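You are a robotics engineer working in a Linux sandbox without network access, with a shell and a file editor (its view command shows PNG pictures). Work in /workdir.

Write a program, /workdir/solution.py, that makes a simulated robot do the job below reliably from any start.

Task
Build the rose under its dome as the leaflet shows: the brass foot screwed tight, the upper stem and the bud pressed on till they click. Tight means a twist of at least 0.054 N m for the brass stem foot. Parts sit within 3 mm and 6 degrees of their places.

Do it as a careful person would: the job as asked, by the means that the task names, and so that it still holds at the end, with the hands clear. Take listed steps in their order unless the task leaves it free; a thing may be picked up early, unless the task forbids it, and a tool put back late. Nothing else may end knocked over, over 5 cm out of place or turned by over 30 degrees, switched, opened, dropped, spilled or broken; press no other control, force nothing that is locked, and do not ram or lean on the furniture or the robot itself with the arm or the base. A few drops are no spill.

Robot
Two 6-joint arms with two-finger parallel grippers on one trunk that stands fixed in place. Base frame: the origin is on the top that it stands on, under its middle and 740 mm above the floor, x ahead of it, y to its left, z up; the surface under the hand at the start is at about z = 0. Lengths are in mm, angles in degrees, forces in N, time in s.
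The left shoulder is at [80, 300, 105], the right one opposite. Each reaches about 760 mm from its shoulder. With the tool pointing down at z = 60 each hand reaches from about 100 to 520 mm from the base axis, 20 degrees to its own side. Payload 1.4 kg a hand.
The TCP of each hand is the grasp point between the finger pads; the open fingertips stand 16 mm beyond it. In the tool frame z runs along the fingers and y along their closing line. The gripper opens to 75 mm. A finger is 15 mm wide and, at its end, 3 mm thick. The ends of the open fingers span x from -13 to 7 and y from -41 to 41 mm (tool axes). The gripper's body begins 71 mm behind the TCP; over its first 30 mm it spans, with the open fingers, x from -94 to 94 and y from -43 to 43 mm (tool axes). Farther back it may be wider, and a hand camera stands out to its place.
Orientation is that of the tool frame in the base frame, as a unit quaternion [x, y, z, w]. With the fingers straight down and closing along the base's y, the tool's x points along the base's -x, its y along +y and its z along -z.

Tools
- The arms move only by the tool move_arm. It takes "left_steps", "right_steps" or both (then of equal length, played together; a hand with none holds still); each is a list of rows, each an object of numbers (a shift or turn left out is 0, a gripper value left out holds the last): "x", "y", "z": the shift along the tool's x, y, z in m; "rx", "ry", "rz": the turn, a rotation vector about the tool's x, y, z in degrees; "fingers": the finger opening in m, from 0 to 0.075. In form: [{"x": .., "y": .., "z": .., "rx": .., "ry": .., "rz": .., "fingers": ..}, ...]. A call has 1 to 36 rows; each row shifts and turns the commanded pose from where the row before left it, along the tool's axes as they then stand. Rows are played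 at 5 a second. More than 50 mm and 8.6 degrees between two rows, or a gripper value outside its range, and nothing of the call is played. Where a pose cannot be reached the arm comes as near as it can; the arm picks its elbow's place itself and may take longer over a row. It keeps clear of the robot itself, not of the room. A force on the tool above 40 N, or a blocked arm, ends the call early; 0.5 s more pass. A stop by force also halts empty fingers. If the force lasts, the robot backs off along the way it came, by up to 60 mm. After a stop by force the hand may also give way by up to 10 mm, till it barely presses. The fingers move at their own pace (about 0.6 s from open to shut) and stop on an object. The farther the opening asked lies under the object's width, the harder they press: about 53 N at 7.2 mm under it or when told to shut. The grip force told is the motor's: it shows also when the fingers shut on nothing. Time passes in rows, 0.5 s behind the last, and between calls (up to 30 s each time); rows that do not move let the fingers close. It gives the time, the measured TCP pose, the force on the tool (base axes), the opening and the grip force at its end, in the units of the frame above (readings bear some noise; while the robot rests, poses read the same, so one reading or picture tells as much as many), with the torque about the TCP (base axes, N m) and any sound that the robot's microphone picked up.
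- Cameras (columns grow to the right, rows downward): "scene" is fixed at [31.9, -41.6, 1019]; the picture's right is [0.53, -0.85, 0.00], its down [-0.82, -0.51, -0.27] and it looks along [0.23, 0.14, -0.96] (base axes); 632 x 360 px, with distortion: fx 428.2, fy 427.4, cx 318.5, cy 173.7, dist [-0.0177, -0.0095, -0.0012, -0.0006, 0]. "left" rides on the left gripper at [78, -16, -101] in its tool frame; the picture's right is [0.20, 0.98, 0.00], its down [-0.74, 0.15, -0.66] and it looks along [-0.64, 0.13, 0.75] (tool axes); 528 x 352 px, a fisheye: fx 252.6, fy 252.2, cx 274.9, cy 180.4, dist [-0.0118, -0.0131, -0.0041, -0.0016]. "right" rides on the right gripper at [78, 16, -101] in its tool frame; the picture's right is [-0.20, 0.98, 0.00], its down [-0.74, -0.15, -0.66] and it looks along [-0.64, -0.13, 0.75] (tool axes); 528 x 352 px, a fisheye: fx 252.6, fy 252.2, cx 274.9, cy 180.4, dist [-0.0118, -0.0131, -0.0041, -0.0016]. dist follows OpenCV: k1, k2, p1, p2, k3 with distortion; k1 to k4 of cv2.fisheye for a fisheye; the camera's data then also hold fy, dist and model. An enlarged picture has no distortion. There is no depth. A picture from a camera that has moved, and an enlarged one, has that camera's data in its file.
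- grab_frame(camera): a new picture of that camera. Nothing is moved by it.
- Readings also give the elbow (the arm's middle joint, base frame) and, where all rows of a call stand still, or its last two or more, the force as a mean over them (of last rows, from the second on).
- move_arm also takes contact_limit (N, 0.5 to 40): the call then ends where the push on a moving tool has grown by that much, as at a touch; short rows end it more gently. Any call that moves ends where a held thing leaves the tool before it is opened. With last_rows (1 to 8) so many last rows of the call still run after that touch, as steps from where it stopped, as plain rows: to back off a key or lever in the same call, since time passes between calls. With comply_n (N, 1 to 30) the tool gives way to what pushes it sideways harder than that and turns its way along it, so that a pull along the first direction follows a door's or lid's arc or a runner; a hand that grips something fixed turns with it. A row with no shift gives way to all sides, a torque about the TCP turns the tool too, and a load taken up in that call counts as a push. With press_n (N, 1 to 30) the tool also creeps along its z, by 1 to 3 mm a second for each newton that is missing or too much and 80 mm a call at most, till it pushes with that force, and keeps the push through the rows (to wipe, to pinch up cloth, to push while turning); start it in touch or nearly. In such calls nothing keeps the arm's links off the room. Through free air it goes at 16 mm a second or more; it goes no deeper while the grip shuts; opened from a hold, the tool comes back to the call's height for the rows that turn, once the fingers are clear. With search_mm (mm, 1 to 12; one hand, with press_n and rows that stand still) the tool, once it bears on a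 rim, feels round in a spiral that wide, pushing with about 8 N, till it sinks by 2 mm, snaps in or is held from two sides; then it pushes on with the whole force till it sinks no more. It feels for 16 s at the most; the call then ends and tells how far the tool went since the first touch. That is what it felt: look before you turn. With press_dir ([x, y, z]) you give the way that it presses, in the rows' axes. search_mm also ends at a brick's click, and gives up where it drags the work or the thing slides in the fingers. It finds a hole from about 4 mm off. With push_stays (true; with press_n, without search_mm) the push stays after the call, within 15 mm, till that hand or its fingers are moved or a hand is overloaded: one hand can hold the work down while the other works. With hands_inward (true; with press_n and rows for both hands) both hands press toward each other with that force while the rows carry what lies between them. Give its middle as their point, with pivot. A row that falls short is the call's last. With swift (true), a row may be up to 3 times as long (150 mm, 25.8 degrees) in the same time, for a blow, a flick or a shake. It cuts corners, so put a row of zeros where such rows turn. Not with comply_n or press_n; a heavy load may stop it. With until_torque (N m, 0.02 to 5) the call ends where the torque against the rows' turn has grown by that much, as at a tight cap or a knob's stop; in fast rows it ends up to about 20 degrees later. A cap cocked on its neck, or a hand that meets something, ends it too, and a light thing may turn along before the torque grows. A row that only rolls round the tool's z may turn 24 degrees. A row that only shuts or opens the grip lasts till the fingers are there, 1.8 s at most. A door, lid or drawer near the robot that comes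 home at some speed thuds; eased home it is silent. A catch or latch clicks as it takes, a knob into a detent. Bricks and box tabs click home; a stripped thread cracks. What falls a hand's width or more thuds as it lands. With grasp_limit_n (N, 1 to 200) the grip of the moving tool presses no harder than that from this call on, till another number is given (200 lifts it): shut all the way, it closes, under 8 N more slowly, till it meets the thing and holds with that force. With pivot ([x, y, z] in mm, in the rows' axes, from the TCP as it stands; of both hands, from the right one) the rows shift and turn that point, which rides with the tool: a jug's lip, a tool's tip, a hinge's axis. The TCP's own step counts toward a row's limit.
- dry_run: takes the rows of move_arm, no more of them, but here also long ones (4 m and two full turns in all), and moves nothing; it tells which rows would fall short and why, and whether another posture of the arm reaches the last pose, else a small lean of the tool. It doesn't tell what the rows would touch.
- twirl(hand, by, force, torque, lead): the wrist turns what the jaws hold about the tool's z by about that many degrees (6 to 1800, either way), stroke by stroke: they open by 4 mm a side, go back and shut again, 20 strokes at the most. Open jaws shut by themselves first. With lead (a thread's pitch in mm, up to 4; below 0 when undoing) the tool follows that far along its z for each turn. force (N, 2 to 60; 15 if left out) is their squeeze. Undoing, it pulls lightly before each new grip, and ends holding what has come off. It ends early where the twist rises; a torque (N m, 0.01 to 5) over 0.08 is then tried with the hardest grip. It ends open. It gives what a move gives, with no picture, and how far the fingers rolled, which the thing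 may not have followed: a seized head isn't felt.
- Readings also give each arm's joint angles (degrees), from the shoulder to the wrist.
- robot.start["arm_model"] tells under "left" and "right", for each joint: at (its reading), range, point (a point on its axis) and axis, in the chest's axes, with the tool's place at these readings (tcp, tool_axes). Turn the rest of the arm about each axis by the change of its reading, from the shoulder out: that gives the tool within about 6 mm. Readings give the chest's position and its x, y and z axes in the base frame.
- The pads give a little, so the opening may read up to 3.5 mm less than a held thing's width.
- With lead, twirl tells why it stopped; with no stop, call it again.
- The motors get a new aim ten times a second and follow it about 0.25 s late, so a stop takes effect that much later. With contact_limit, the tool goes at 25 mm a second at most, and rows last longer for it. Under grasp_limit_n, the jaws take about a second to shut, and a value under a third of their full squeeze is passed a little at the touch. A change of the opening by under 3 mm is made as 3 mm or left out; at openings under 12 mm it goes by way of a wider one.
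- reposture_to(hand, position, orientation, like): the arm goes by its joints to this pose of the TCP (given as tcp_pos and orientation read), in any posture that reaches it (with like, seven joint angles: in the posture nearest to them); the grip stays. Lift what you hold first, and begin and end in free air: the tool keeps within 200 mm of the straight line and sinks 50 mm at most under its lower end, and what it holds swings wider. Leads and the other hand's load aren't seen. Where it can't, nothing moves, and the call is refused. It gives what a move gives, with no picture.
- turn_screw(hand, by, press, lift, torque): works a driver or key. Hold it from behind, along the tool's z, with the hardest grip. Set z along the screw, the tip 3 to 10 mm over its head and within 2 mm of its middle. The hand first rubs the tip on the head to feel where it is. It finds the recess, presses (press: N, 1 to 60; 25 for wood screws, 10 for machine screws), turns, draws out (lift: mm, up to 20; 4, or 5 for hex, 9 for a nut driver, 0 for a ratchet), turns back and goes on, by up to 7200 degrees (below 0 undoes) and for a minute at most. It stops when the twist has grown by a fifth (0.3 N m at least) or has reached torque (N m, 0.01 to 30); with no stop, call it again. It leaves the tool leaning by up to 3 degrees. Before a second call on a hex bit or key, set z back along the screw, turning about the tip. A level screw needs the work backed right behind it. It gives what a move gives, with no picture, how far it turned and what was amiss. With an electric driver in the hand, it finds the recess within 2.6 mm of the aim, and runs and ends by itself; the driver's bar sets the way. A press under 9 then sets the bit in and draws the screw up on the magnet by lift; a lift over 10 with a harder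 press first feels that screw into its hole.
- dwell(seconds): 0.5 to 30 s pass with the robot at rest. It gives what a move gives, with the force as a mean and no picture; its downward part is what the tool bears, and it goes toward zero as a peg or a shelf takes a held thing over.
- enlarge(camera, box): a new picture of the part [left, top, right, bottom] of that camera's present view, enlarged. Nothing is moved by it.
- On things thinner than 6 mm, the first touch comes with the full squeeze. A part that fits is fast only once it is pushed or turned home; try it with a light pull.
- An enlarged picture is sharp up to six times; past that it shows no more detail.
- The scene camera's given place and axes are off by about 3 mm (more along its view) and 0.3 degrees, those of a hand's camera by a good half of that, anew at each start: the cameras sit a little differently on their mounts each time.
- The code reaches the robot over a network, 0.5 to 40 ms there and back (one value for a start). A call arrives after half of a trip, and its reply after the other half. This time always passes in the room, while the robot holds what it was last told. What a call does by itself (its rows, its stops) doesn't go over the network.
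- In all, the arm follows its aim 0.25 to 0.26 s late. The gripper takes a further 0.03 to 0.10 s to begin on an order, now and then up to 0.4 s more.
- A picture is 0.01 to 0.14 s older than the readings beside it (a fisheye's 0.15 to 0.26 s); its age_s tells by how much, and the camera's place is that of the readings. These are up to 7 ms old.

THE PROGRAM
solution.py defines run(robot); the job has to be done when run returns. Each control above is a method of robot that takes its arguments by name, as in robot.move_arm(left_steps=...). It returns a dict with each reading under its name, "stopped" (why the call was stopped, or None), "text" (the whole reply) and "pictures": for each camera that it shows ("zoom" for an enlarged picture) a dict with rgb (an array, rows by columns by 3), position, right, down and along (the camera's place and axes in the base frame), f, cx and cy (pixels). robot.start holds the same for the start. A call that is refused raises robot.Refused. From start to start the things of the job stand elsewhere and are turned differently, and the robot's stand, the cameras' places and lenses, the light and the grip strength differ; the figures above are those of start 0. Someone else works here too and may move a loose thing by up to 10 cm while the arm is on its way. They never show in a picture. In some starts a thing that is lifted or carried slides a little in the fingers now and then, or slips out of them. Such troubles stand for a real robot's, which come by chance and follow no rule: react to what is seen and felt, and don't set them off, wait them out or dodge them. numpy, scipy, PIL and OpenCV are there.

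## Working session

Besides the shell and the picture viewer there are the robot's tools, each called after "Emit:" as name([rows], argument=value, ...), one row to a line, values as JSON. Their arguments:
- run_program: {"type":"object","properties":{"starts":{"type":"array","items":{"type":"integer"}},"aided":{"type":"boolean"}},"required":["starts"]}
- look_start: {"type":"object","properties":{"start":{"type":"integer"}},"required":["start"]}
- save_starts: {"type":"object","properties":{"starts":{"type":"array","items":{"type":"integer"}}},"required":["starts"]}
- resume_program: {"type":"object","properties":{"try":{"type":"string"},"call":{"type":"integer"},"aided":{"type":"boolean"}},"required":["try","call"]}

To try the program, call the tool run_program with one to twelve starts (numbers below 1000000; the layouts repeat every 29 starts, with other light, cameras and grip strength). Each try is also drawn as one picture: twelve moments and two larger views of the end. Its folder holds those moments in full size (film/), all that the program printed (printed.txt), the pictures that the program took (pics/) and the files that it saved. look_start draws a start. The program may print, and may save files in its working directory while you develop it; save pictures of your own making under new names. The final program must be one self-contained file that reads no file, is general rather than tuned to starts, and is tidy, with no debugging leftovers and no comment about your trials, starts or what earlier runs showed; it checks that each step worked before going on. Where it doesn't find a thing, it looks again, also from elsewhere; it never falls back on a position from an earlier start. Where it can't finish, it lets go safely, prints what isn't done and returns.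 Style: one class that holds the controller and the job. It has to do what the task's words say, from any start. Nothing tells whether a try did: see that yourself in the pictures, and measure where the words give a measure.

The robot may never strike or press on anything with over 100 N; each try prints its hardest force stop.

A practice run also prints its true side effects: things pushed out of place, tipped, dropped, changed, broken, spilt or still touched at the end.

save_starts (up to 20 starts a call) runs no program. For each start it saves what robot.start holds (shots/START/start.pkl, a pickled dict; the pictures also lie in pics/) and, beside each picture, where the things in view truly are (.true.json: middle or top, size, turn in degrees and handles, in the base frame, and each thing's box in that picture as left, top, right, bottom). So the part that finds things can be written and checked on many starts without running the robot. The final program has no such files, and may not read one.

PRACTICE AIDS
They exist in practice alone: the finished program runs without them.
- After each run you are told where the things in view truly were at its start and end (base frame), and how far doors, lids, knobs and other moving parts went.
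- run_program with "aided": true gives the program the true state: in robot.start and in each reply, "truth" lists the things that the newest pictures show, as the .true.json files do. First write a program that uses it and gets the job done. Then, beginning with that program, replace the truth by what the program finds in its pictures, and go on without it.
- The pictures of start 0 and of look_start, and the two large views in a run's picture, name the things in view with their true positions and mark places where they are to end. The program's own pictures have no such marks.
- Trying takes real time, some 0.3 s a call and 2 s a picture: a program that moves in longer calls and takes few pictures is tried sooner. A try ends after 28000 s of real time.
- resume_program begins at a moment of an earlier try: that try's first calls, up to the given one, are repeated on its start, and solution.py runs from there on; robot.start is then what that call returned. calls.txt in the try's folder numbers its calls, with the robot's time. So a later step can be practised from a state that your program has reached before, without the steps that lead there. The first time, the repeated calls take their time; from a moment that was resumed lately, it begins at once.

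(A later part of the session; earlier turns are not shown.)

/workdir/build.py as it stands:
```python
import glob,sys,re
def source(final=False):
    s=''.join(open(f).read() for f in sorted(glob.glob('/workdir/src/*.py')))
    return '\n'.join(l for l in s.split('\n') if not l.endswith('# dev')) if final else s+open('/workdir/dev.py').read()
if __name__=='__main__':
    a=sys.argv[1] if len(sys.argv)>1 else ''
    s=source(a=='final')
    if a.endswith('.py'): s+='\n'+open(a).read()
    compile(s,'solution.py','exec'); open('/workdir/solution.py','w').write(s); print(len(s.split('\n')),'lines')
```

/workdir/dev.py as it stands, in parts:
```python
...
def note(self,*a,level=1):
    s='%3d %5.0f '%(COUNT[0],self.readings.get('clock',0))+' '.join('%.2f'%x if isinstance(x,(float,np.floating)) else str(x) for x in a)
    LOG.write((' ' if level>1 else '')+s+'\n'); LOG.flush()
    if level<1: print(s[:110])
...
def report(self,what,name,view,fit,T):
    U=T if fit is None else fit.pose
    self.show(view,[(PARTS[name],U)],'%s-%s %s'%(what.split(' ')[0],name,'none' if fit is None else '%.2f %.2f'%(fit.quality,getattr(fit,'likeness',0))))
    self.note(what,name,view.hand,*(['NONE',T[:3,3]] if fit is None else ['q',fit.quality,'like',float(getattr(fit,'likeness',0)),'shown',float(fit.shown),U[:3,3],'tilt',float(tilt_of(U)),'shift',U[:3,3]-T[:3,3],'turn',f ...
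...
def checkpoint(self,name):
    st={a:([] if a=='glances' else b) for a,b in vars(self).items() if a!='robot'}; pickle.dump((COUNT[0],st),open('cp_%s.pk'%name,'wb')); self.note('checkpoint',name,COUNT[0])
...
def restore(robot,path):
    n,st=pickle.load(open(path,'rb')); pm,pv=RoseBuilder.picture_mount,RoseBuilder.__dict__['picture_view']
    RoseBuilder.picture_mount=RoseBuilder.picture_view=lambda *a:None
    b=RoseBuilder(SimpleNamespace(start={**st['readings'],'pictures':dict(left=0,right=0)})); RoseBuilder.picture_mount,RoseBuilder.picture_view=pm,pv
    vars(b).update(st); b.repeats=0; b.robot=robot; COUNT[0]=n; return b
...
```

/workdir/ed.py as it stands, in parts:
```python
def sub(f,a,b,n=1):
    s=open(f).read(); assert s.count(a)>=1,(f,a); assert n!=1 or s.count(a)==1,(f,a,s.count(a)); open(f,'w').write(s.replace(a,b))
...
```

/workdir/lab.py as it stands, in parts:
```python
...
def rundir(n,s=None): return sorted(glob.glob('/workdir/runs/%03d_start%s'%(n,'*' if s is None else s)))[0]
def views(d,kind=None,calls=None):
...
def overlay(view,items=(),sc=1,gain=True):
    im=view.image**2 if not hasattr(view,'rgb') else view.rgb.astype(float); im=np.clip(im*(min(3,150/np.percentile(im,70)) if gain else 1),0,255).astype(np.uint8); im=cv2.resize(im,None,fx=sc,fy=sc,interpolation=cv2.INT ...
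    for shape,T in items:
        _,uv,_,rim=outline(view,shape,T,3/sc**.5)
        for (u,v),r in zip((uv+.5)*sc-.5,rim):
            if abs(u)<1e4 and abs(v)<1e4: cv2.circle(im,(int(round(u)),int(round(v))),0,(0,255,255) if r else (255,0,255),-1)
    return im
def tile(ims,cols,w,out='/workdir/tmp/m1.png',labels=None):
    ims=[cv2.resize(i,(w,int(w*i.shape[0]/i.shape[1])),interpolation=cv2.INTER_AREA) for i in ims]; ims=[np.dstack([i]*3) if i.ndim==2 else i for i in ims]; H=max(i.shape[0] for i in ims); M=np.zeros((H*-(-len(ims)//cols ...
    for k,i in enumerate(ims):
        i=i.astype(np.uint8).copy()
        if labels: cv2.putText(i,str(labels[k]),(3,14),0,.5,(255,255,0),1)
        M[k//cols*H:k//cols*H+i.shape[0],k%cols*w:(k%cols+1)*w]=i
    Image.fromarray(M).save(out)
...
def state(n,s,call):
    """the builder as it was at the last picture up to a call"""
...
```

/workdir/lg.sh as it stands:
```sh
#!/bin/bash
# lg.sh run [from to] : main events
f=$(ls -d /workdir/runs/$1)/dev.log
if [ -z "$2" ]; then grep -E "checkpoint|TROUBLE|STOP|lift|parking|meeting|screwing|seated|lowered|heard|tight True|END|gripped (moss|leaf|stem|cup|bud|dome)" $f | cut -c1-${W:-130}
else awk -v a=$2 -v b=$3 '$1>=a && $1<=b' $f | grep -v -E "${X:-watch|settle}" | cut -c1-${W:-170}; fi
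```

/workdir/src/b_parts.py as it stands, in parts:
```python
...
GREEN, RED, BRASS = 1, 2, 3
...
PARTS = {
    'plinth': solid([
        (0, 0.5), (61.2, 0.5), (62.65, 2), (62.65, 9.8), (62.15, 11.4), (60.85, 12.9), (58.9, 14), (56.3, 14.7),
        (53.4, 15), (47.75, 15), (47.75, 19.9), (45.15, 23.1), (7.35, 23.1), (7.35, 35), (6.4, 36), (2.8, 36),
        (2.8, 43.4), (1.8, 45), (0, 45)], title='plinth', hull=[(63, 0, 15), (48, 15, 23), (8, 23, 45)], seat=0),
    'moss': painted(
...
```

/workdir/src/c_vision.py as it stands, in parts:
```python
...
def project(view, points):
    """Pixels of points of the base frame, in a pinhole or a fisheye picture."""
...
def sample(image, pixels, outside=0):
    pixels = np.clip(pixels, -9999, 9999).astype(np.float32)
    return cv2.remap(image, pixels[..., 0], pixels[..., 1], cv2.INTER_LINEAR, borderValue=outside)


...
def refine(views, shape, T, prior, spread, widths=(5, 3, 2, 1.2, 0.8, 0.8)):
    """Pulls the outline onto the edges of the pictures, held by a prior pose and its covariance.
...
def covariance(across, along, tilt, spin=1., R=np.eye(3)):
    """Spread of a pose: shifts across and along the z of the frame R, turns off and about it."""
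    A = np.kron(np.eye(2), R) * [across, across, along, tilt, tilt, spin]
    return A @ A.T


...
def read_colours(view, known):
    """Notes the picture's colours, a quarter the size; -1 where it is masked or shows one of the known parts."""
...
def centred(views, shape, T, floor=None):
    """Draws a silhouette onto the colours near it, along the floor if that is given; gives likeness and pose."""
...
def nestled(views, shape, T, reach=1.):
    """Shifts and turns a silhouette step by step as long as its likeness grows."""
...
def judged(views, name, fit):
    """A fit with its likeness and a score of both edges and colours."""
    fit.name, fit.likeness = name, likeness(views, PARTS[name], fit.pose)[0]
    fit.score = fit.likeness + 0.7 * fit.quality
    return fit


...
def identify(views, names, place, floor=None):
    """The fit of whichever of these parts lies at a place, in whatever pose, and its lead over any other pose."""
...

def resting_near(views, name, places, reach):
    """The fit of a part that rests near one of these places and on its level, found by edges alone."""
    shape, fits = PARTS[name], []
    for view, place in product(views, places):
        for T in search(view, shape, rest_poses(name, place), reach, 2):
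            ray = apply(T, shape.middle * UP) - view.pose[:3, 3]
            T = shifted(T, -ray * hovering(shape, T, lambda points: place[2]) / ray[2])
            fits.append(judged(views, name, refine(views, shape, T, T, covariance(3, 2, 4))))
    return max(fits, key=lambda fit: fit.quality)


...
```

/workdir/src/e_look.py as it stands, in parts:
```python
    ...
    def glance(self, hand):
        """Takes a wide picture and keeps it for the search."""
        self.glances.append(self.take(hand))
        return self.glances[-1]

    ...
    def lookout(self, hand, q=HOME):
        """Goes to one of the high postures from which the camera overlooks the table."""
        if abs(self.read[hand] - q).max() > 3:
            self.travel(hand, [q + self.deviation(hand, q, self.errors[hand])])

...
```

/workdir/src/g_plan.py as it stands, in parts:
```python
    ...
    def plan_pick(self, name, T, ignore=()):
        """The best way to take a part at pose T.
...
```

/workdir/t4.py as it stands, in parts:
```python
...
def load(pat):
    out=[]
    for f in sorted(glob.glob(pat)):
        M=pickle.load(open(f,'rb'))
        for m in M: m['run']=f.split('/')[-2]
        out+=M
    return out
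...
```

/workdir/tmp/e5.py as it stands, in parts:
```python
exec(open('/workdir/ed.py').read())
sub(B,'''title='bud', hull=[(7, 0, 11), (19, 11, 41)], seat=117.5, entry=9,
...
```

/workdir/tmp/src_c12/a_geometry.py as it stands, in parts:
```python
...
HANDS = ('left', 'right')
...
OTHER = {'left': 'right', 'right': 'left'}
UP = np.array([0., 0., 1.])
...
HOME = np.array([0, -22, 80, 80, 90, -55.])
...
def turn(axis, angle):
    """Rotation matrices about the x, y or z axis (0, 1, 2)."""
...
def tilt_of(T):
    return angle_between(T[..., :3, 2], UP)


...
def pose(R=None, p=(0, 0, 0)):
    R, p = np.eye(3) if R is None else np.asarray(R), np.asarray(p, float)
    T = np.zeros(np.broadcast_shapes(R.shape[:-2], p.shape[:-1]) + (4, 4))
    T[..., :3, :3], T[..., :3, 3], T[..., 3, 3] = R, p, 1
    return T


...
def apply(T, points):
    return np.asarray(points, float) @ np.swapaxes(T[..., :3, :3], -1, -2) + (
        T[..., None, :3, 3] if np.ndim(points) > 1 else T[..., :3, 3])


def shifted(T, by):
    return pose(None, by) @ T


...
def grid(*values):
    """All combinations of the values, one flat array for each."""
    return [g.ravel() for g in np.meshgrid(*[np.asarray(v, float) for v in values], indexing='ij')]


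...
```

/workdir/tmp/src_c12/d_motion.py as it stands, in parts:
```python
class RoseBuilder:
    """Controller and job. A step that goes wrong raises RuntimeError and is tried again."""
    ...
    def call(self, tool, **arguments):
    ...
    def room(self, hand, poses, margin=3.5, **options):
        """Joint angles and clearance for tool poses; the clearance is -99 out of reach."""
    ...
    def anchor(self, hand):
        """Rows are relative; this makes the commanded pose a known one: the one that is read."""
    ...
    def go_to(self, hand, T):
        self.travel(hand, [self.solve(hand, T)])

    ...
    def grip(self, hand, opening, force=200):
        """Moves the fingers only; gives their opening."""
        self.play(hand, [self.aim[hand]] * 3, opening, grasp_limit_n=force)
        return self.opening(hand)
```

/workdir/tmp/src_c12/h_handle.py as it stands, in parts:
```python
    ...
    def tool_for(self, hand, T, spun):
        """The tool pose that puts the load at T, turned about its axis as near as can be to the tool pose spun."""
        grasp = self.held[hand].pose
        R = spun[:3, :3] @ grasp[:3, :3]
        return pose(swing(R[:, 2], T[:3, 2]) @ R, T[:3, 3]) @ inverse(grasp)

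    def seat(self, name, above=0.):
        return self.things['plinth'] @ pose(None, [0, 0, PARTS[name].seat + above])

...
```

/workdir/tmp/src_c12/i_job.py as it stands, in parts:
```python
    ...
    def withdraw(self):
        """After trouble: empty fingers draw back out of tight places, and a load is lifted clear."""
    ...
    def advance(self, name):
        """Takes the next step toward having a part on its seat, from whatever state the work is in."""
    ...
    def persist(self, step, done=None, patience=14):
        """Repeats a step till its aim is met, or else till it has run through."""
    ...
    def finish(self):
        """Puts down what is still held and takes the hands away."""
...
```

View /workdir/tmp/m1.png

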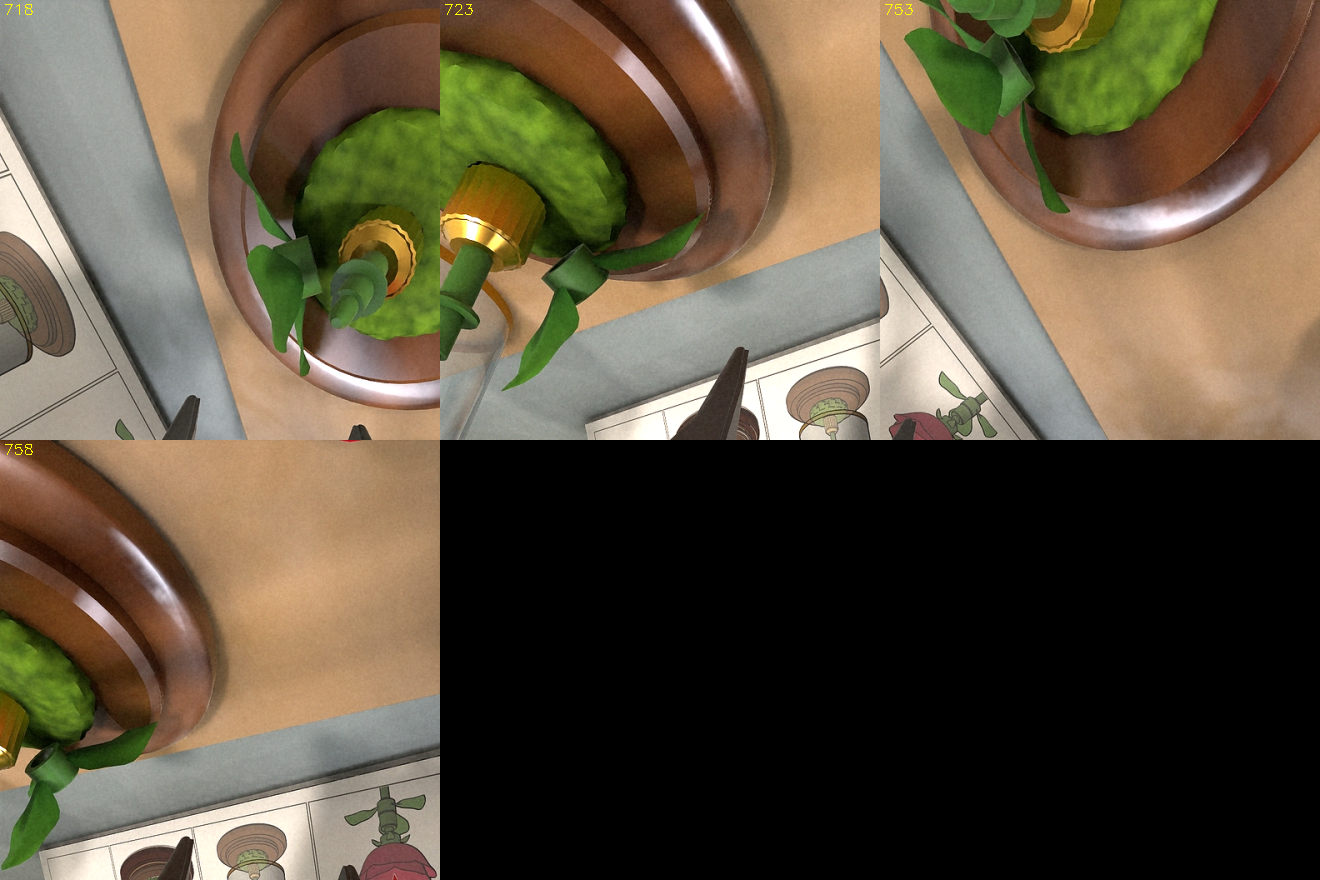

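```bash
cd /workdir && cat > tmp/l2.py <<'EOF'
exec(open('/workdir/lab.py').read())
import time
vs=views(rundir(63),'zoom',(687,689)); b=state(63,185,686) if 0 else None
things=vs[0].things; print(list(things), vs[0].built); plinth=things['plinth']; name='leaf'
points = apply(plinth, np.transpose(grid(*[np.arange(-70, 71, 5)] * 2, np.arange(15, 150, 5)))); votes=1
for v in vs:
    read_colours(v,things); strange=np.isin(v.paints,[GREEN]).astype(np.float32)
    votes=votes*sample(cv2.GaussianBlur(strange,(0,0),3),project(v,points)[None]/4)[0]
print(votes.max(),points[votes.argmax()],[(points*(votes**k)[:,None]).sum(0)/(votes**k).sum() for k in (1,2)])
place=(points*(votes**1)[:,None]).sum(0)/(votes**1).sum()
sh=PARTS[name]; t=time.time(); rough=[]
for tilt in range(0,181,30):
    yaw,spin=grid(np.arange(0,360,30) if tilt%180 else [0],np.arange(0,120,30))
    for R in turn(2,yaw)@turn(1,tilt)@turn(2,spin): rough.append(centred(vs,sh,pose(R,place-R[:,2]*sh.middle)))
rough.sort(key=lambda i:-i[0]); print(time.time()-t)
ims=[]
for s,T in rough[:6]:
    s2,U=nestled(vs,sh,T); f=judged(vs,name,refine(vs,sh,U,U,covariance(3,3,4,5),(9,6,3,2,1.5,1.2)))
    print('%.2f'%s,apply(T,sh.middle*UP),tilt_of(T),'-> %.2f'%s2,'%.2f %.2f'%(f.likeness,f.quality),apply(f.pose,sh.middle*UP),tilt_of(f.pose))
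    if len(ims)<4: ims+=[overlay(v,[(sh,f.pose)]) for v in vs]
ims+=[cv2.resize(((v.paints+1)*60).astype(np.uint8),(528,528),interpolation=0) for v in vs]
tile(ims,2,420)
EOF
python tmp/l2.py
```

```text
['plinth', 'dome', 'cup', 'bud', 'stem', 'moss', 'foot'] ['moss', 'foot']
0.077576995 [416.73  13.59  68.88] [array([421.89,  15.69,  58.48]), array([421.98,  14.87,  59.69])]
1.029425859451294
0.32 [411.76  10.31  66.25] 60.000000000066166 -> 0.36 0.19 0.50 [410.66  13.28  61.  ] 61.59285037605905
0.28 [420.52  14.48  51.42] 90.0 -> 0.35 0.28 0.42 [419.58  16.92  52.68] 90.44465609668123
0.28 [413.34   9.18  66.53] 90.0 -> 0.34 0.24 0.40 [412.51  13.66  63.58] 91.97667089874986
0.27 [415.87   8.87  60.13] 60.000000000066166 -> 0.37 0.13 0.51 [411.59   9.91  57.33] 58.436099206016955
0.26 [411.98  10.8   63.92] 60.000000000066166 -> 0.36 0.26 0.49 [413.81  12.98  61.33] 63.873109527648026
0.26 [424.56  20.77  51.45] 60.000000000066166 -> 0.33 0.17 0.49 [422.68  19.6   46.65] 54.657215762383856
```

View /workdir/tmp/m1.png

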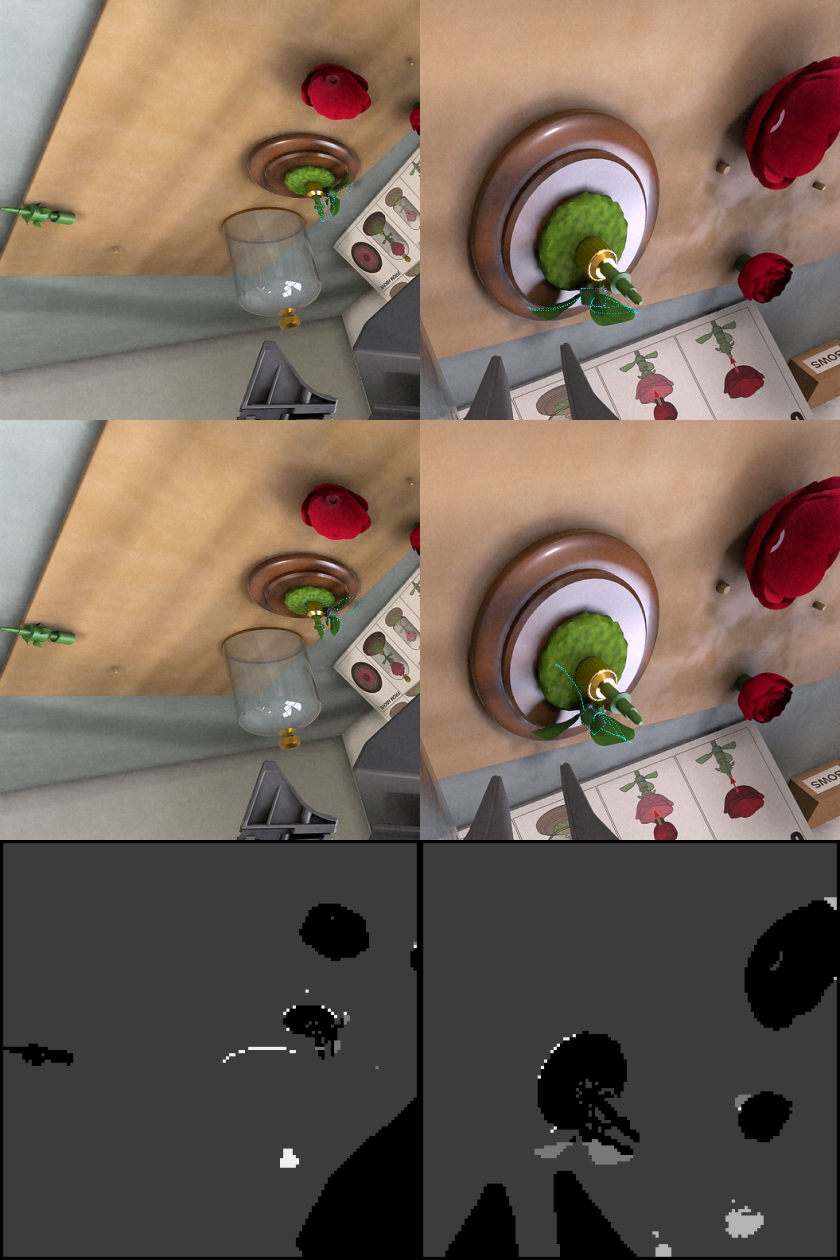

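```bash
cd /workdir && sed -i 's/(687,689)/(679,689)/' tmp/l2.py && python tmp/l2.py
```

```text
['plinth', 'dome', 'cup', 'bud', 'stem', 'moss', 'foot'] ['moss', 'foot']
0.17886622 [416.7  -11.46  48.94] [array([420.25,   4.46,  54.6 ]), array([421.08,   1.11,  51.53])]
1.0178029537200928
0.37 [408.65   9.4   67.14] 60.000000000066166 -> 0.42 0.34 0.43 [410.77  11.73  63.81] 61.576297793717586
0.36 [424.22  15.37  60.48] 119.99999999993383 -> 0.40 0.31 0.46 [420.37  17.15  57.38] 124.59841724454222
0.34 [423.78  17.58  46.37] 30.000000000198483 -> 0.41 0.35 0.42 [420.76  21.04  43.22] 31.79672871100104
0.32 [432.42  15.13  52.43] 149.9999999998015 -> 0.35 0.26 0.45 [428.11  14.73  48.52] 142.73763681128386
0.31 [415.22  11.99  46.72] 90.0 -> 0.35 0.34 0.41 [407.2   11.26  47.9 ] 86.0435876315035
0.30 [413.25   5.21  57.89] 60.000000000066166 -> 0.32 0.29 0.41 [412.84   4.47  56.4 ] 60.417930811135236
```

View /workdir/tmp/m1.png

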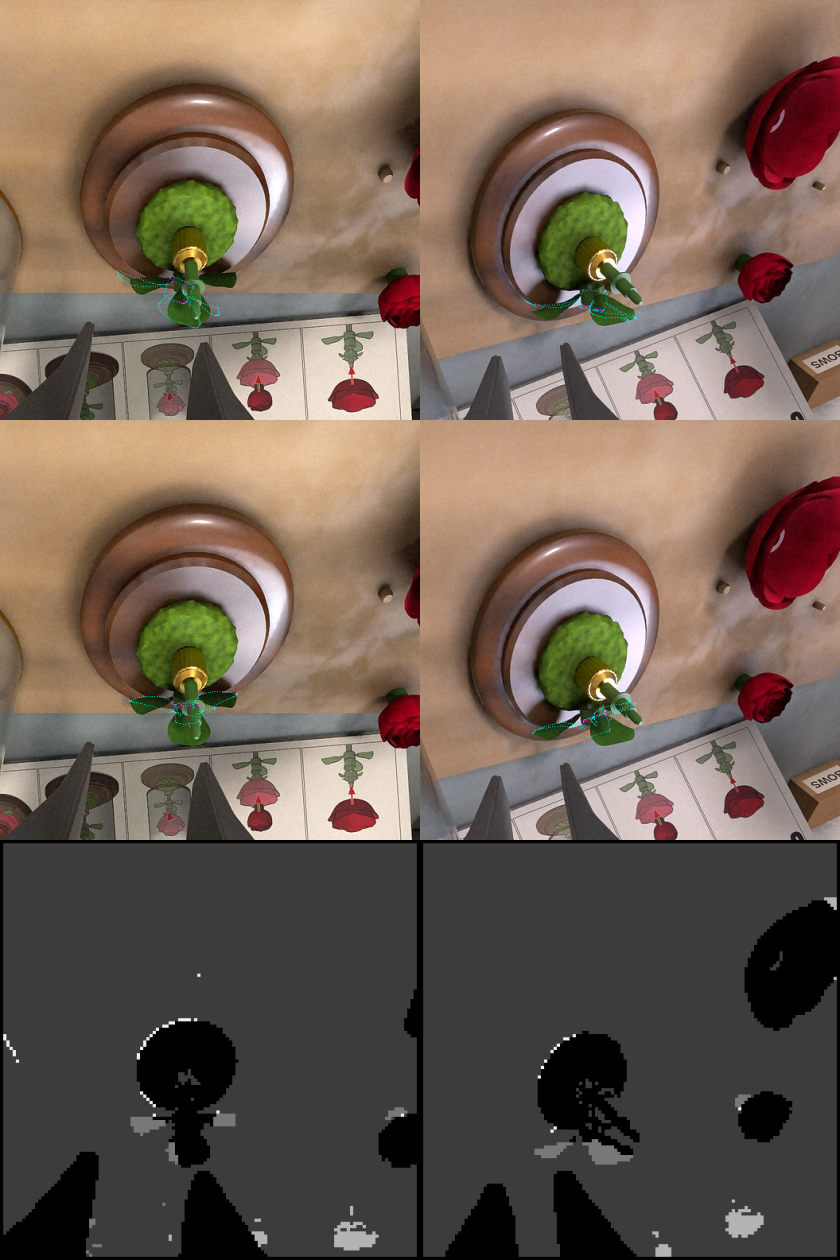

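```bash
cd /workdir && cat > tmp/l3.py <<'EOF'
exec(open('/workdir/lab.py').read())
import time
al={v.call:v for v in views(rundir(63),'zoom',(679,689,718,723,753,758))}
things=al[679].things; name='leaf'; sh=PARTS[name]
for v in al.values(): read_colours(v,things)
place=np.array([420.25,4.46,54.6]); ims=[]
for sel in ((679,689,718),(718,723),(679,689,718,723),(718,723,753,758)):
    vs=[al[c] for c in sel]; t=time.time(); rough=[]
    for tilt in range(0,181,30):
        yaw,spin=grid(np.arange(0,360,30) if tilt%180 else [0],np.arange(0,120,30))
        for R in turn(2,yaw)@turn(1,tilt)@turn(2,spin): rough.append(centred(vs,sh,pose(R,place-R[:,2]*sh.middle)))
    rough.sort(key=lambda i:-i[0]); print(sel,time.time()-t); fs=[]
    for s,T in rough[:4]:
        s2,U=nestled(vs,sh,T); f=judged(vs,name,refine(vs,sh,U,U,covariance(3,3,4,5),(9,6,3,2,1.5,1.2))); fs.append(f)
        print('%.2f'%s,apply(T,sh.middle*UP),'%.0f'%tilt_of(T),'-> %.2f'%s2,'%.2f %.2f'%(f.likeness,f.quality),apply(f.pose,sh.middle*UP),'%.0f'%tilt_of(f.pose))
    f=max(fs,key=lambda f:f.score); ims+=[overlay(al[c],[(sh,f.pose)]) for c in (718,758)]
tile(ims,4,330)
EOF
python tmp/l3.py
```

```text
(679, 689, 718) 1.5261268615722656
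0.36 [420.29  14.61  63.58] 120 -> 0.38 0.32 0.37 [421.37  15.93  58.11] 120
0.33 [410.56  11.67  65.28] 60 -> 0.39 0.35 0.34 [417.86  15.05  58.17] 57
0.31 [406.56  10.55  53.48] 90 -> 0.35 0.34 0.37 [405.38  12.56  51.42] 88
0.30 [413.56  14.63  56.3 ] 60 -> 0.53 0.51 0.54 [413.61  16.27  53.92] 73
(718, 723) 0.9969005584716797
0.37 [417.85  22.31  46.81] 90 -> 0.40 0.40 0.29 [417.56  19.19  50.69] 88
0.35 [414.01  16.57  56.64] 60 -> 0.48 0.52 0.37 [414.4   14.53  53.44] 71
0.34 [415.89  16.21  52.46] 60 -> 0.53 0.46 0.40 [414.96  14.09  50.45] 70
0.33 [417.86  12.43  52.52] 90 -> 0.37 0.35 0.30 [417.65  12.97  52.96] 102
(679, 689, 718, 723) 2.018665313720703
0.33 [423.6   15.28  57.81] 120 -> 0.36 0.34 0.34 [424.38  16.74  56.27] 115
0.32 [416.33  16.2   52.6 ] 60 -> 0.57 0.54 0.51 [414.41  16.58  52.06] 72
0.31 [419.44  20.21  50.5 ] 90 -> 0.36 0.34 0.34 [418.28  17.49  47.07] 90
0.31 [411.1   12.6   47.84] 90 -> 0.34 0.33 0.38 [408.2   13.29  48.11] 86
(718, 723, 753, 758) 1.9569551944732666
0.39 [417.48  21.34  49.  ] 90 -> 0.43 0.42 0.28 [416.62  18.08  53.61] 90
0.39 [418.38  11.23  52.63] 90 -> 0.41 0.43 0.29 [418.32  11.16  52.01] 97
0.38 [411.29  20.01  46.56] 90 -> 0.38 0.38 0.29 [410.28  20.28  45.9 ] 90
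0.38 [415.62  16.55  55.34] 60 -> 0.58 0.61 0.40 [414.94  15.    52.12] 71
```

View /workdir/tmp/m1.png

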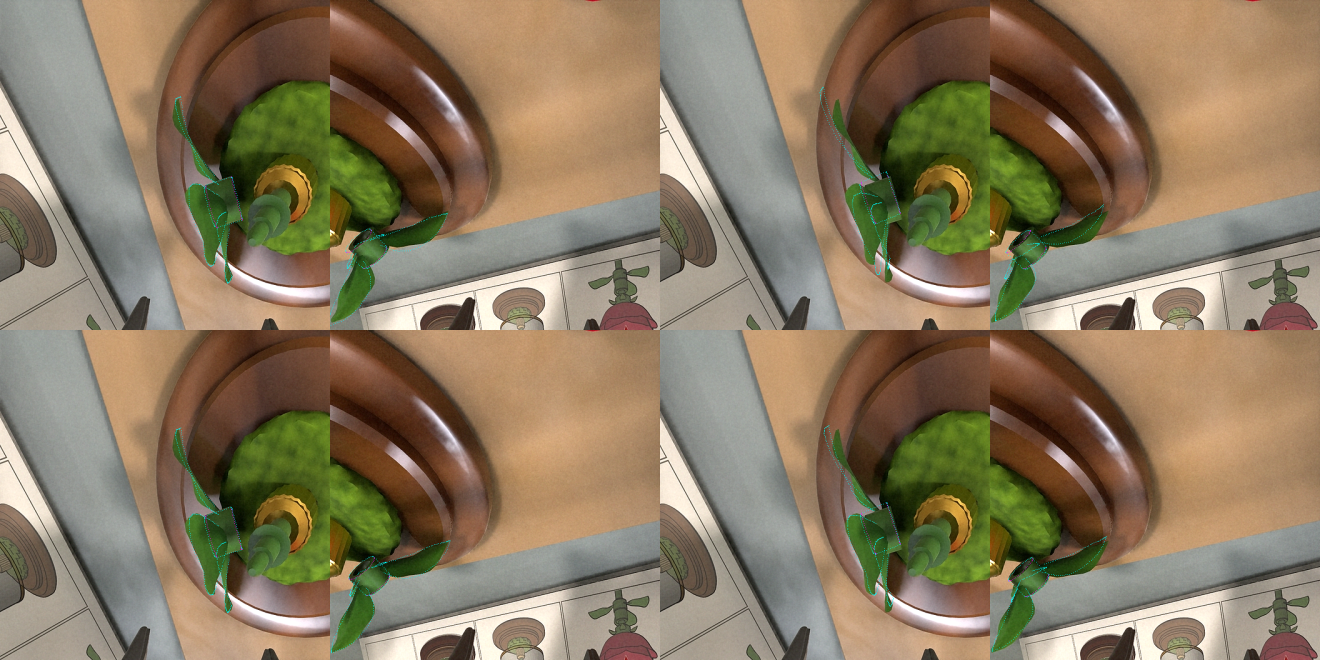

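```bash
cd /workdir && cat > tmp/l4.py <<'EOF'
exec(open('/workdir/lab.py').read())
import time
al={v.call:v for v in views(rundir(63),'zoom',(679,689,718,723,753,758))}
things=al[679].things; name='leaf'; sh=PARTS[name]
for v in al.values(): read_colours(v,things)
def tumbled(views, name, place):
    shape = PARTS[name]
    yaw, tilt, spin = grid(np.arange(0, 360, 30), np.arange(15, 180, 30), (0, 30, 60, 90) if shape.wires else [0])
    R = turn(2, yaw) @ turn(1, tilt) @ turn(2, spin)
    rough = sorted((centred(views, shape, T) for T in pose(R, place - shape.middle * R[..., 2])), key=lambda i: -i[0])
    fits=[]
    for _,T in rough[:10]:
        T=nestled(views,shape,T)[1]
        fits.append(judged(views,name,refine(views,shape,T,T,covariance(3,3,4,5),(9,6,3,2,1.5,1.2))))
    print(['%.2f %.0f'%(f.likeness,tilt_of(f.pose)) for f in fits])
    return max(fits,key=lambda f:f.score)
for sel in ((679,689),(679,689,753),(679,689,718)):
    t=time.time(); f=tumbled([al[c] for c in sel],name,np.array([420.25,4.46,54.6])); print(sel,time.time()-t,f.likeness,f.quality,f.pose[:3,3],f.pose[:3,2])
b=restore(None,'/workdir/runs/060_start185/cp_leaf.pk'); b.things=dict(things); b.things['leaf']=f.pose
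for h in HANDS: b.read[h]=HOME.copy(); b.aim[h]=HOME.copy()
p=b.plan_pick('leaf',f.pose); print(p.hand,p.score,p.worth,p.direct,p.grip,(f.pose@p.grasp)[:3],p.grasp[:3])
pickle.dump(f.pose,open('tmp/leafpose.pk','wb'))
EOF
python tmp/l4.py
```

```text
['0.52 72', '0.32 115', '0.30 13', '0.23 50', '0.27 13', '0.28 169', '0.31 61', '0.28 158', '0.29 143', '0.34 97']
(679, 689) 2.3587567806243896 0.5219422866010266 0.6715898314114211 [409.39  16.78  52.17] [ 0.95 -0.04  0.31]
['0.58 72', '0.42 108', '0.41 98', '0.34 129', '0.37 135', '0.38 96', '0.35 73', '0.33 129', '0.32 143', '0.33 104']
(679, 689, 753) 3.911262273788452 0.5759547295179489 0.5827205828894545 [409.12  16.72  52.07] [ 0.95 -0.05  0.3 ]
['0.53 72', '0.41 114', '0.26 46', '0.28 48', '0.34 117', '0.30 134', '0.34 97', '0.33 92', '0.26 136', '0.24 134']
(679, 689, 718) 3.8552589416503906 0.5267537297034343 0.5895192047303163 [409.01  16.62  52.4 ] [ 0.95 -0.06  0.31]
left 22.683567682633207 73.63330817889609 True namespace(height=1.5, depth=14, width=13.6, opening=21, force=15, release=21, push=0) [[ -0.84   0.07   0.54 403.68]
 [  0.05   1.    -0.04  17.03]
 [ -0.54  -0.    -0.84  65.15]] [[ 0.13  0.87  0.48 -6.89]
 [-0.22  0.5  -0.84 11.94]
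 [-0.97  0.    0.26 -1.16]]
```

```bash
cd /workdir && cat ed.py && grep -n -A16 "def seek_on_plinth" src/f_find.py | head -5 && sed -n '/def seek_on_plinth/,/return name in self.things/p' src/f_find.py | tail -16
```

```text
def sub(f,a,b,n=1):
    s=open(f).read(); assert s.count(a)>=1,(f,a); assert n!=1 or s.count(a)==1,(f,a,s.count(a)); open(f,'w').write(s.replace(a,b))
A,B,C,D,E,F,G,H,I=['/workdir/src/'+x for x in ('a_geometry.py','b_parts.py','c_vision.py','d_motion.py','e_look.py','f_find.py','g_plan.py','h_handle.py','i_job.py')]
123:    def seek_on_plinth(self, name, by_edges=False):
124-        """Looks from both sides whether a part has fallen onto the plinth or the rose; tells whether it has.
125-
126-        On the moss a part may show by its edges only."""
127-        plinth, views = self.things['plinth'], []
            views.append(self.take(hand, middle, 95))
            read_colours(views[-1], self.things)
            strange = np.isin(views[-1].paints, list({GREEN, RED} & set(PARTS[name].paints))).astype(np.float32)
            votes = votes * sample(cv2.GaussianBlur(strange, (0, 0), 3), project(views[-1], points)[None] / 4)[0]
        self.note('plinth votes', name, votes.max(), points[votes.argmax()])  # dev
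        if votes.max() > 0.06:
            fit = identify(views, [name], points[votes.argmax()] - 8 * UP)[0]
            for view in views: self.report('fallen', name, view, fit, plinth)  # dev
            if fit.likeness > 0.5:
                self.things[name] = fit.pose
        if by_edges and name not in self.things:
            fit = resting_near(views, name, apply(plinth, np.r_[ring(20, 35, 5)[1:], ring(42, 21, 9)[1:]]), 18)
            for view in views: self.report('edges', name, view, fit, plinth)  # dev
            if fit.quality > 0.45:
                self.things[name] = fit.pose
        return name in self.things
```

```bash
cd /workdir && python - <<'EOF'
exec(open('/workdir/ed.py').read())
sub(C,'''def resting_near(''','''def tumbled(views, name, place):
    """The fit of a part that has come to rest in any attitude, with its middle near a place."""
    shape = PARTS[name]
    yaw, tilt, spin = grid(np.arange(0, 360, 30), np.arange(15, 180, 30), np.arange(0, 120, 30) if shape.wires else [0])
    R = turn(2, yaw) @ turn(1, tilt) @ turn(2, spin)
    rough = [centred(views, shape, T) for T in pose(R, place - shape.middle * R[..., 2])]
    guesses = [nestled(views, shape, T)[1] for _, T in sorted(rough, key=lambda item: -item[0])[:12]]
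    fits = [refine(views, shape, T, T, covariance(3, 3, 4, 5), (9, 6, 3, 2, 1.5, 1.2)) for T in guesses]
    return max((judged(views, name, fit) for fit in fits), key=lambda fit: fit.score)


def resting_near(''')
sub(F,'''            fit = identify(views, [name], points[votes.argmax()] - 8 * UP)[0]
            for view in views: self.report('fallen', name, view, fit, plinth)  # dev
            if fit.likeness > 0.5:
''','''            fit = max(identify(views, [name], points[votes.argmax()] - 8 * UP)[0],
                      tumbled(views, name, votes @ points / votes.sum()), key=lambda fit: fit.score)
            for view in views: self.report('fallen', name, view, fit, plinth)  # dev
            if fit.likeness > 0.5 or fit.score > 0.85:
''')
sub(I,'''                    raise
''','''                    raise RuntimeError(trouble) from None
''')
EOF
cat > mkdrop.py <<'EOF'
import sys,pickle
# mkdrop.py RUN part n far [seed] [call: resume after a drop, state from that run's cp_drop<call>.pk or the part's checkpoint]
run,part,n,far=sys.argv[1],sys.argv[2],int(sys.argv[3]),float(sys.argv[4]); cp=sys.argv[6] if len(sys.argv)>6 else part
open('/workdir/x27.py','w').write('''def run(robot):
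    b=restore(robot,'/workdir/runs/%s/cp_%s.pk'); name='%s'; left=[%d]; rng=np.random.default_rng(COUNT[0]+%d)
    old=RoseBuilder.mount_load
    def mount_load(self,hand,spun):
        n=self.held[hand].name
        if not left[0]: return old(self,hand,spun)
        left[0]-=1
        self.lookout(OTHER[hand]); over=self.tool_for(hand,self.seat(n,PARTS[n].entry+16),spun)
        for _ in range(50):
            off=rng.uniform(3,%f)*turn(2,rng.uniform(0,360))[:,0]
            if self.room(hand,shifted(over,off)[None])[1][0]>8: break
        else: off=np.zeros(3)
        self.go_to(hand,shifted(over,off))
        self.held[hand]=None; self.grip(hand,min(75,PARTS[n].grip.width+25)); self.call('dwell',seconds=2); self.glance(hand)
        t=self.truth[n]; self.note('DROP',n,off[:2],'->',np.array(t['centre'])-self.truth['plinth']['centre']*np.array([1,1,0]),t['tilt'],level=0)
        self.checkpoint('drop%%d'%%COUNT[0])
        raise RuntimeError('%%d test drop'%%left[0])
    RoseBuilder.mount_load=mount_load
    try:
        #PRE
        if '%s'==name: b.persist(b.refresh)
        while name not in b.built:
            k=left[0]; b.persist(lambda:b.advance(name),lambda:name in b.built or left[0]<k,7)
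        print('BUILT',name)
    except Exception as e: print('FAILED',e)
    b.finish()
'''%(run,cp,part,n,int(sys.argv[5]) if len(sys.argv)>5 else 0,far,cp))
print('call',open('/workdir/runs/%s/dev.log'%run).read().split('checkpoint %s '%cp)[1].split()[0])
EOF
python mkdrop.py 060_start185 leaf 6 40 1 && python - <<'EOF'
s=open('/workdir/x27.py').read()
s=s.replace("        #PRE\n        if 'leaf'==name: b.persist(b.refresh)\n","""        COUNT[0]=676; b.call('dwell',seconds=0.5); b.things=pickle.load(open('/workdir/runs/063_start185/view0677.pk','rb'))['things']
        for h in HANDS: b.anchor(h)
        b.withdraw()
""")
open('/workdir/x27.py','w').write(s)
EOF
python build.py x27.py; sed -n '674,679p' runs/063_start185/calls.txt | cut -c1-150
```

```text
call 496
2363 lines
674 1503.8 s dwell
675 1504.9 s dwell
676 1504.9 s grab_frame
677 1505.2 s enlarge
678 1509.3 s move_arm
679 1509.3 s enlarge
```

Emit:
resume_program(try="063_start185", call=676, aided=true)

```text
start 185: the program ran to its end; ended at 3815 s after 1052 calls; force stops 0; side effects: none; picture: runs/064_start185/film.png
truly, at the start (base frame, mm): round plinth middle [394.0, 18.0, 32.0], turned -101.0 degrees; moss ring middle [278.0, 149.0, 15.0], turned -97.0 degrees; leaf trio middle [383.0, 233.0, 16.0], turned -7.0 degrees; petal cup middle [369.0, 154.0, 23.0], turned -5.0 degrees; clear dome middle [391.0, -138.0, 100.0], turned -97.0 degrees; brass stem foot middle [278.0, 16.0, 16.0], turned -127.0 degrees; upper stem middle [192.0, -128.0, 18.0], turned -25.0 degrees; inner bud middle [473.0, 179.0, 29.0], turned 63.0 degrees; kraft stock box middle [688.0, 354.0, 23.0], turned -88.0 degrees; rose dome board middle [336.0, 5.0, 9.0], turned -97.0 degrees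; kraft stock box middle [688.0, 446.0, 23.0], turned -94.0 degrees; rose dome leaflet middle [620.0, 0.0, 133.0], turned -90.0 degrees
truly, at the end (base frame, mm): round plinth middle [394.0, 20.0, 32.0], turned -102.0 degrees; moss ring middle [394.0, 21.0, 38.0], turned -124.0 degrees; leaf trio middle [422.0, 1.0, 58.0], turned 66.0 degrees; petal cup middle [366.0, 165.0, 23.0], turned -2.0 degrees; clear dome middle [391.0, -138.0, 100.0], turned -97.0 degrees; brass stem foot middle [394.0, 20.0, 73.0], turned -48.0 degrees; upper stem middle [193.0, -126.0, 17.0], turned 49.0 degrees; inner bud middle [473.0, 179.0, 29.0], turned 63.0 degrees
751  1663 TROUBLE the left arm was stopped: stopped in row 2 (right hand): the held thing left the tool; the c
823  1811 DROP leaf [-14.04 -14.49] -> [-24. -22.  60.] 80
823  1811 TROUBLE 5 test drop
867  1906 TROUBLE the fingers missed the leaf trio
873  1915 TROUBLE the leaf trio is not where it was
926  2030 DROP leaf [-31.58  -6.57] -> [-61.  -4.  28.] 81
926  2030 TROUBLE 4 test drop
998  2184 TROUBLE the leaf trio is not where it was
1050  2288 DROP leaf [-28.81  -5.52] -> [-57.   7.  41.] 74
1050  2288 TROUBLE 3 test drop
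1115  2430 TROUBLE the leaf trio is not where it was
1266  2787 DROP leaf [14.04 -0.24] -> [85. 71. 15.] 179
1266  2787 TROUBLE 2 test drop
1306  2874 TROUBLE the hands have no place to meet
1306  2874 TROUBLE the hands have no place to meet
1306  2874 TROUBLE the hands have no place to meet
1348  2977 TROUBLE the fingers missed the leaf trio
1471  3244 DROP leaf [-0.06  5.39] -> [29. 62. 26.] 155
1471  3244 TROUBLE 1 test drop
1505  3320 TROUBLE the hands have no place to meet
1505  3320 TROUBLE the hands have no place to meet
1505  3320 TROUBLE the hands have no place to meet
1520  3365 TROUBLE the leaf trio has slipped out of the fingers
1572  3476 TROUBLE the fingers missed the leaf trio
1617  3568 TROUBLE the fingers missed the leaf trio
1721  3797 DROP leaf [14.9  -8.72] -> [ 28. -19.  58.] 76
1721  3797 TROUBLE 0 test drop
FAILED 0 test drop
```

```bash
cd /workdir && cat > tmp/tr.py <<'EOF'
import sys,glob,pickle,numpy as np
sys.path.insert(0,'/workdir')
d=glob.glob('/workdir/runs/%s*'%sys.argv[1])[0]; last={}
for f in sorted(glob.glob(d+'/view*.pk')):
    v=pickle.load(open(f,'rb')); t=v['truth'] or {}
    for n in sys.argv[2:]:
        if n in t:
            k=(np.round(t[n]['centre']).tolist(),round(t[n]['yaw']),round(t[n]['tilt']))
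            if k!=last.get(n): print(v['call'],n,k,'belief',np.round(v['things'][n][:3,3]) if n in v['things'] else None,'held',{h:l.name for h,l in v['held'].items() if l})
            last[n]=k
EOF
python tmp/tr.py 064 stem; W=150 bash lg.sh 064_start185 | sed -n 1,200p | awk '$1>1260' | head -50
```

```text
681 stem ([192.0, -128.0, 18.0], -25, 86) belief [ 210. -139.   17.] held {}
914 stem ([193.0, -126.0, 17.0], 49, 86) belief [ 210. -139.   17.] held {'left': 'leaf'}
1266  2787 checkpoint drop1266 1266
1266  2787 TROUBLE 2 test drop
1281  2816 lift leaf left tilt -155 score 21.90 direct True
1304  2870 gripped leaf left 13.00 miss [ 1.41 -0.1   0.2 ]
1306  2874 meeting leaf [431.78 170.63 187.6 ] tilt 24.00 apart 5.84 n 0 [-262.5]
1306  2874 meeting leaf [ 217.8  -185.34   62.18] tilt 24.00 apart 5.84 n 0 [-394.73]
1306  2874 TROUBLE the hands have no place to meet
1306  2874 meeting leaf [ 215.56 -161.71   76.16] tilt 24.00 apart 5.84 n 0 [-218.76]
1306  2874 meeting leaf [ 181.05 -217.27   84.98] tilt 24.00 apart 5.84 n 0 [-343.55]
1306  2874 TROUBLE the hands have no place to meet
1306  2874 meeting leaf [ 225.75 -158.71   55.89] tilt 24.00 apart 5.84 n 0 [-332.76]
1306  2874 meeting leaf [ 213.96 -192.44   73.74] tilt 24.00 apart 5.84 n 0 [-185.95]
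1306  2874 TROUBLE the hands have no place to meet
1306  2874 parking leaf [280.19 101.76  22.8 ] 88.05
1325  2930 lift leaf left tilt -145 score 26.31 direct True
1347  2976 gripped leaf left 0.00 miss [ 0.11 -0.71  0.33]
1348  2977 TROUBLE the fingers missed the leaf trio
1350  2982 lift leaf right tilt -145 score 24.00 direct True
1375  3037 gripped leaf right 13.50 miss [-0.84  1.33  0.9 ]
1377  3041 meeting leaf [397.66 -84.38 218.56] tilt 12.00 apart 4.28 n 9 [10.17]
1407  3110 gripped leaf left 14.00 miss [-0.76 -1.03 -0.03]
1416  3133 parking leaf [262.82 -29.01   9.  ] 94.13
1443  3190 lift leaf left tilt 12 score 15.12 direct True
1459  3224 gripped leaf left 13.50 miss [-0.7   0.3  -1.52]
1471  3244 checkpoint drop1471 1471
1471  3244 TROUBLE 1 test drop
1484  3271 lift leaf left tilt -155 score 24.30 direct True
1503  3316 gripped leaf left 13.00 miss [ 0.33 -0.98  0.69]
1505  3320 meeting leaf [302.42 188.39 244.68] tilt 24.00 apart 4.23 n 0 [-109.]
1505  3320 meeting leaf [ 198.2  -216.94   71.9 ] tilt 24.00 apart 4.23 n 0 [-432.01]
1505  3320 TROUBLE the hands have no place to meet
1505  3320 meeting leaf [ 230.62 -189.9    80.18] tilt 24.00 apart 4.23 n 0 [-191.02]
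1505  3320 meeting leaf [243.    72.33 257.73] tilt 24.00 apart 4.23 n 0 [-109.]
1505  3320 TROUBLE the hands have no place to meet
1505  3320 meeting leaf [176.57 113.41  67.09] tilt 24.00 apart 4.23 n 0 [-262.5]
1505  3320 meeting leaf [ 254.9  -176.65  225.45] tilt 24.00 apart 4.23 n 0 [-109.]
1505  3320 TROUBLE the hands have no place to meet
1505  3320 parking leaf [281.06 103.76  36.06] 95.41
1518  3364 STOP left stopped in row 6 (left hand): the held thing left the tool; the commanded pose is now the measured one [ 26.05  -3.51 131.61  27.
1520  3365 TROUBLE the leaf trio has slipped out of the fingers
1546  3419 lift leaf right tilt -145 score 20.15 direct True
1571  3475 gripped leaf right 0.00 miss [ 2.02 -0.69  1.19]
1572  3476 TROUBLE the fingers missed the leaf trio
1574  3482 lift leaf right tilt -135 score 18.73 direct True
1587  3506 gripped leaf right 14.00 miss [3.63 0.88 2.38]
1589  3510 meeting leaf [402.69 -70.78 262.38] tilt 12.00 apart 6.53 n 6 [10.54]
1616  3567 gripped leaf left 0.00 miss [0.15 0.01 1.38]
1617  3568 TROUBLE the fingers missed the leaf trio
1622  3585 meeting leaf [ 290.13 -202.48  132.06] tilt 24.00 apart 5.23 n 7 [9.28]
1653  3661 gripped leaf left 13.50 miss [ 0.39 -0.23  0.32]
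```

```bash
cd /workdir && X='settle|watch' W=140 bash lg.sh 064_start185 868 926 | grep -v TEXT | head -40; sed -n '905,915p' runs/064_start185/calls.txt | tr '\n' ';'
```

```text
869  1911 lift leaf left tilt 50 score 18.31 direct False
873  1915 measure leaf left NONE [371.37   1.51  52.01]
873  1915 TROUBLE the leaf trio is not where it was
890  1952 plinth votes leaf 0.92 [361.68 -26.51  29.05]
890  1952 fallen leaf left q 0.84 like 0.80 shown 1.00 [369.1   -1.37  35.13] tilt 32.90 shift [-22.55 -19.81  26.23] turn 33.05
890  1952 fallen leaf right q 0.84 like 0.80 shown 1.00 [369.1   -1.37  35.13] tilt 32.90 shift [-22.55 -19.81  26.23] turn 33.05
890  1952 lift leaf left tilt 0 score 8.54 direct False
901  1981 measure leaf left q 0.54 like 0.90 shown 0.66 [367.55  -3.01  37.49] tilt 32.79 shift [-1.55 -1.63  2.36] turn 0.62
903  1984 measure leaf left q 0.51 like 0.86 shown 0.59 [367.39  -2.71  38.04] tilt 33.00 shift [-0.16  0.29  0.54] turn 0.23
912  2004 gripped leaf left 14.20 miss [-3.93 -1.03 -4.41]
914  2008 load leaf left q 0.29 like 0.89 shown 0.47 [369.42  -4.8   76.53] tilt 45.00 shift [ 0.3  -1.8  -3.39] turn 13.43
926  2030 DROP leaf [-31.58  -6.57] -> [-61.  -4.  28.] 81
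926  2030 checkpoint drop926 926
926  2030 TROUBLE 4 test drop
905 1993.6 s move_arm;906 1996.0 s move_arm;907 1998.3 s move_arm;908 2000.7 s move_arm;909 2002.8 s move_arm;910 2004.5 s move_arm;911 2008.3 s move_arm;912 2008.3 s enlarge;913 2009.2 s enlarge;914 2012.7 s move_arm;915 2012.8 s enlarge;
```

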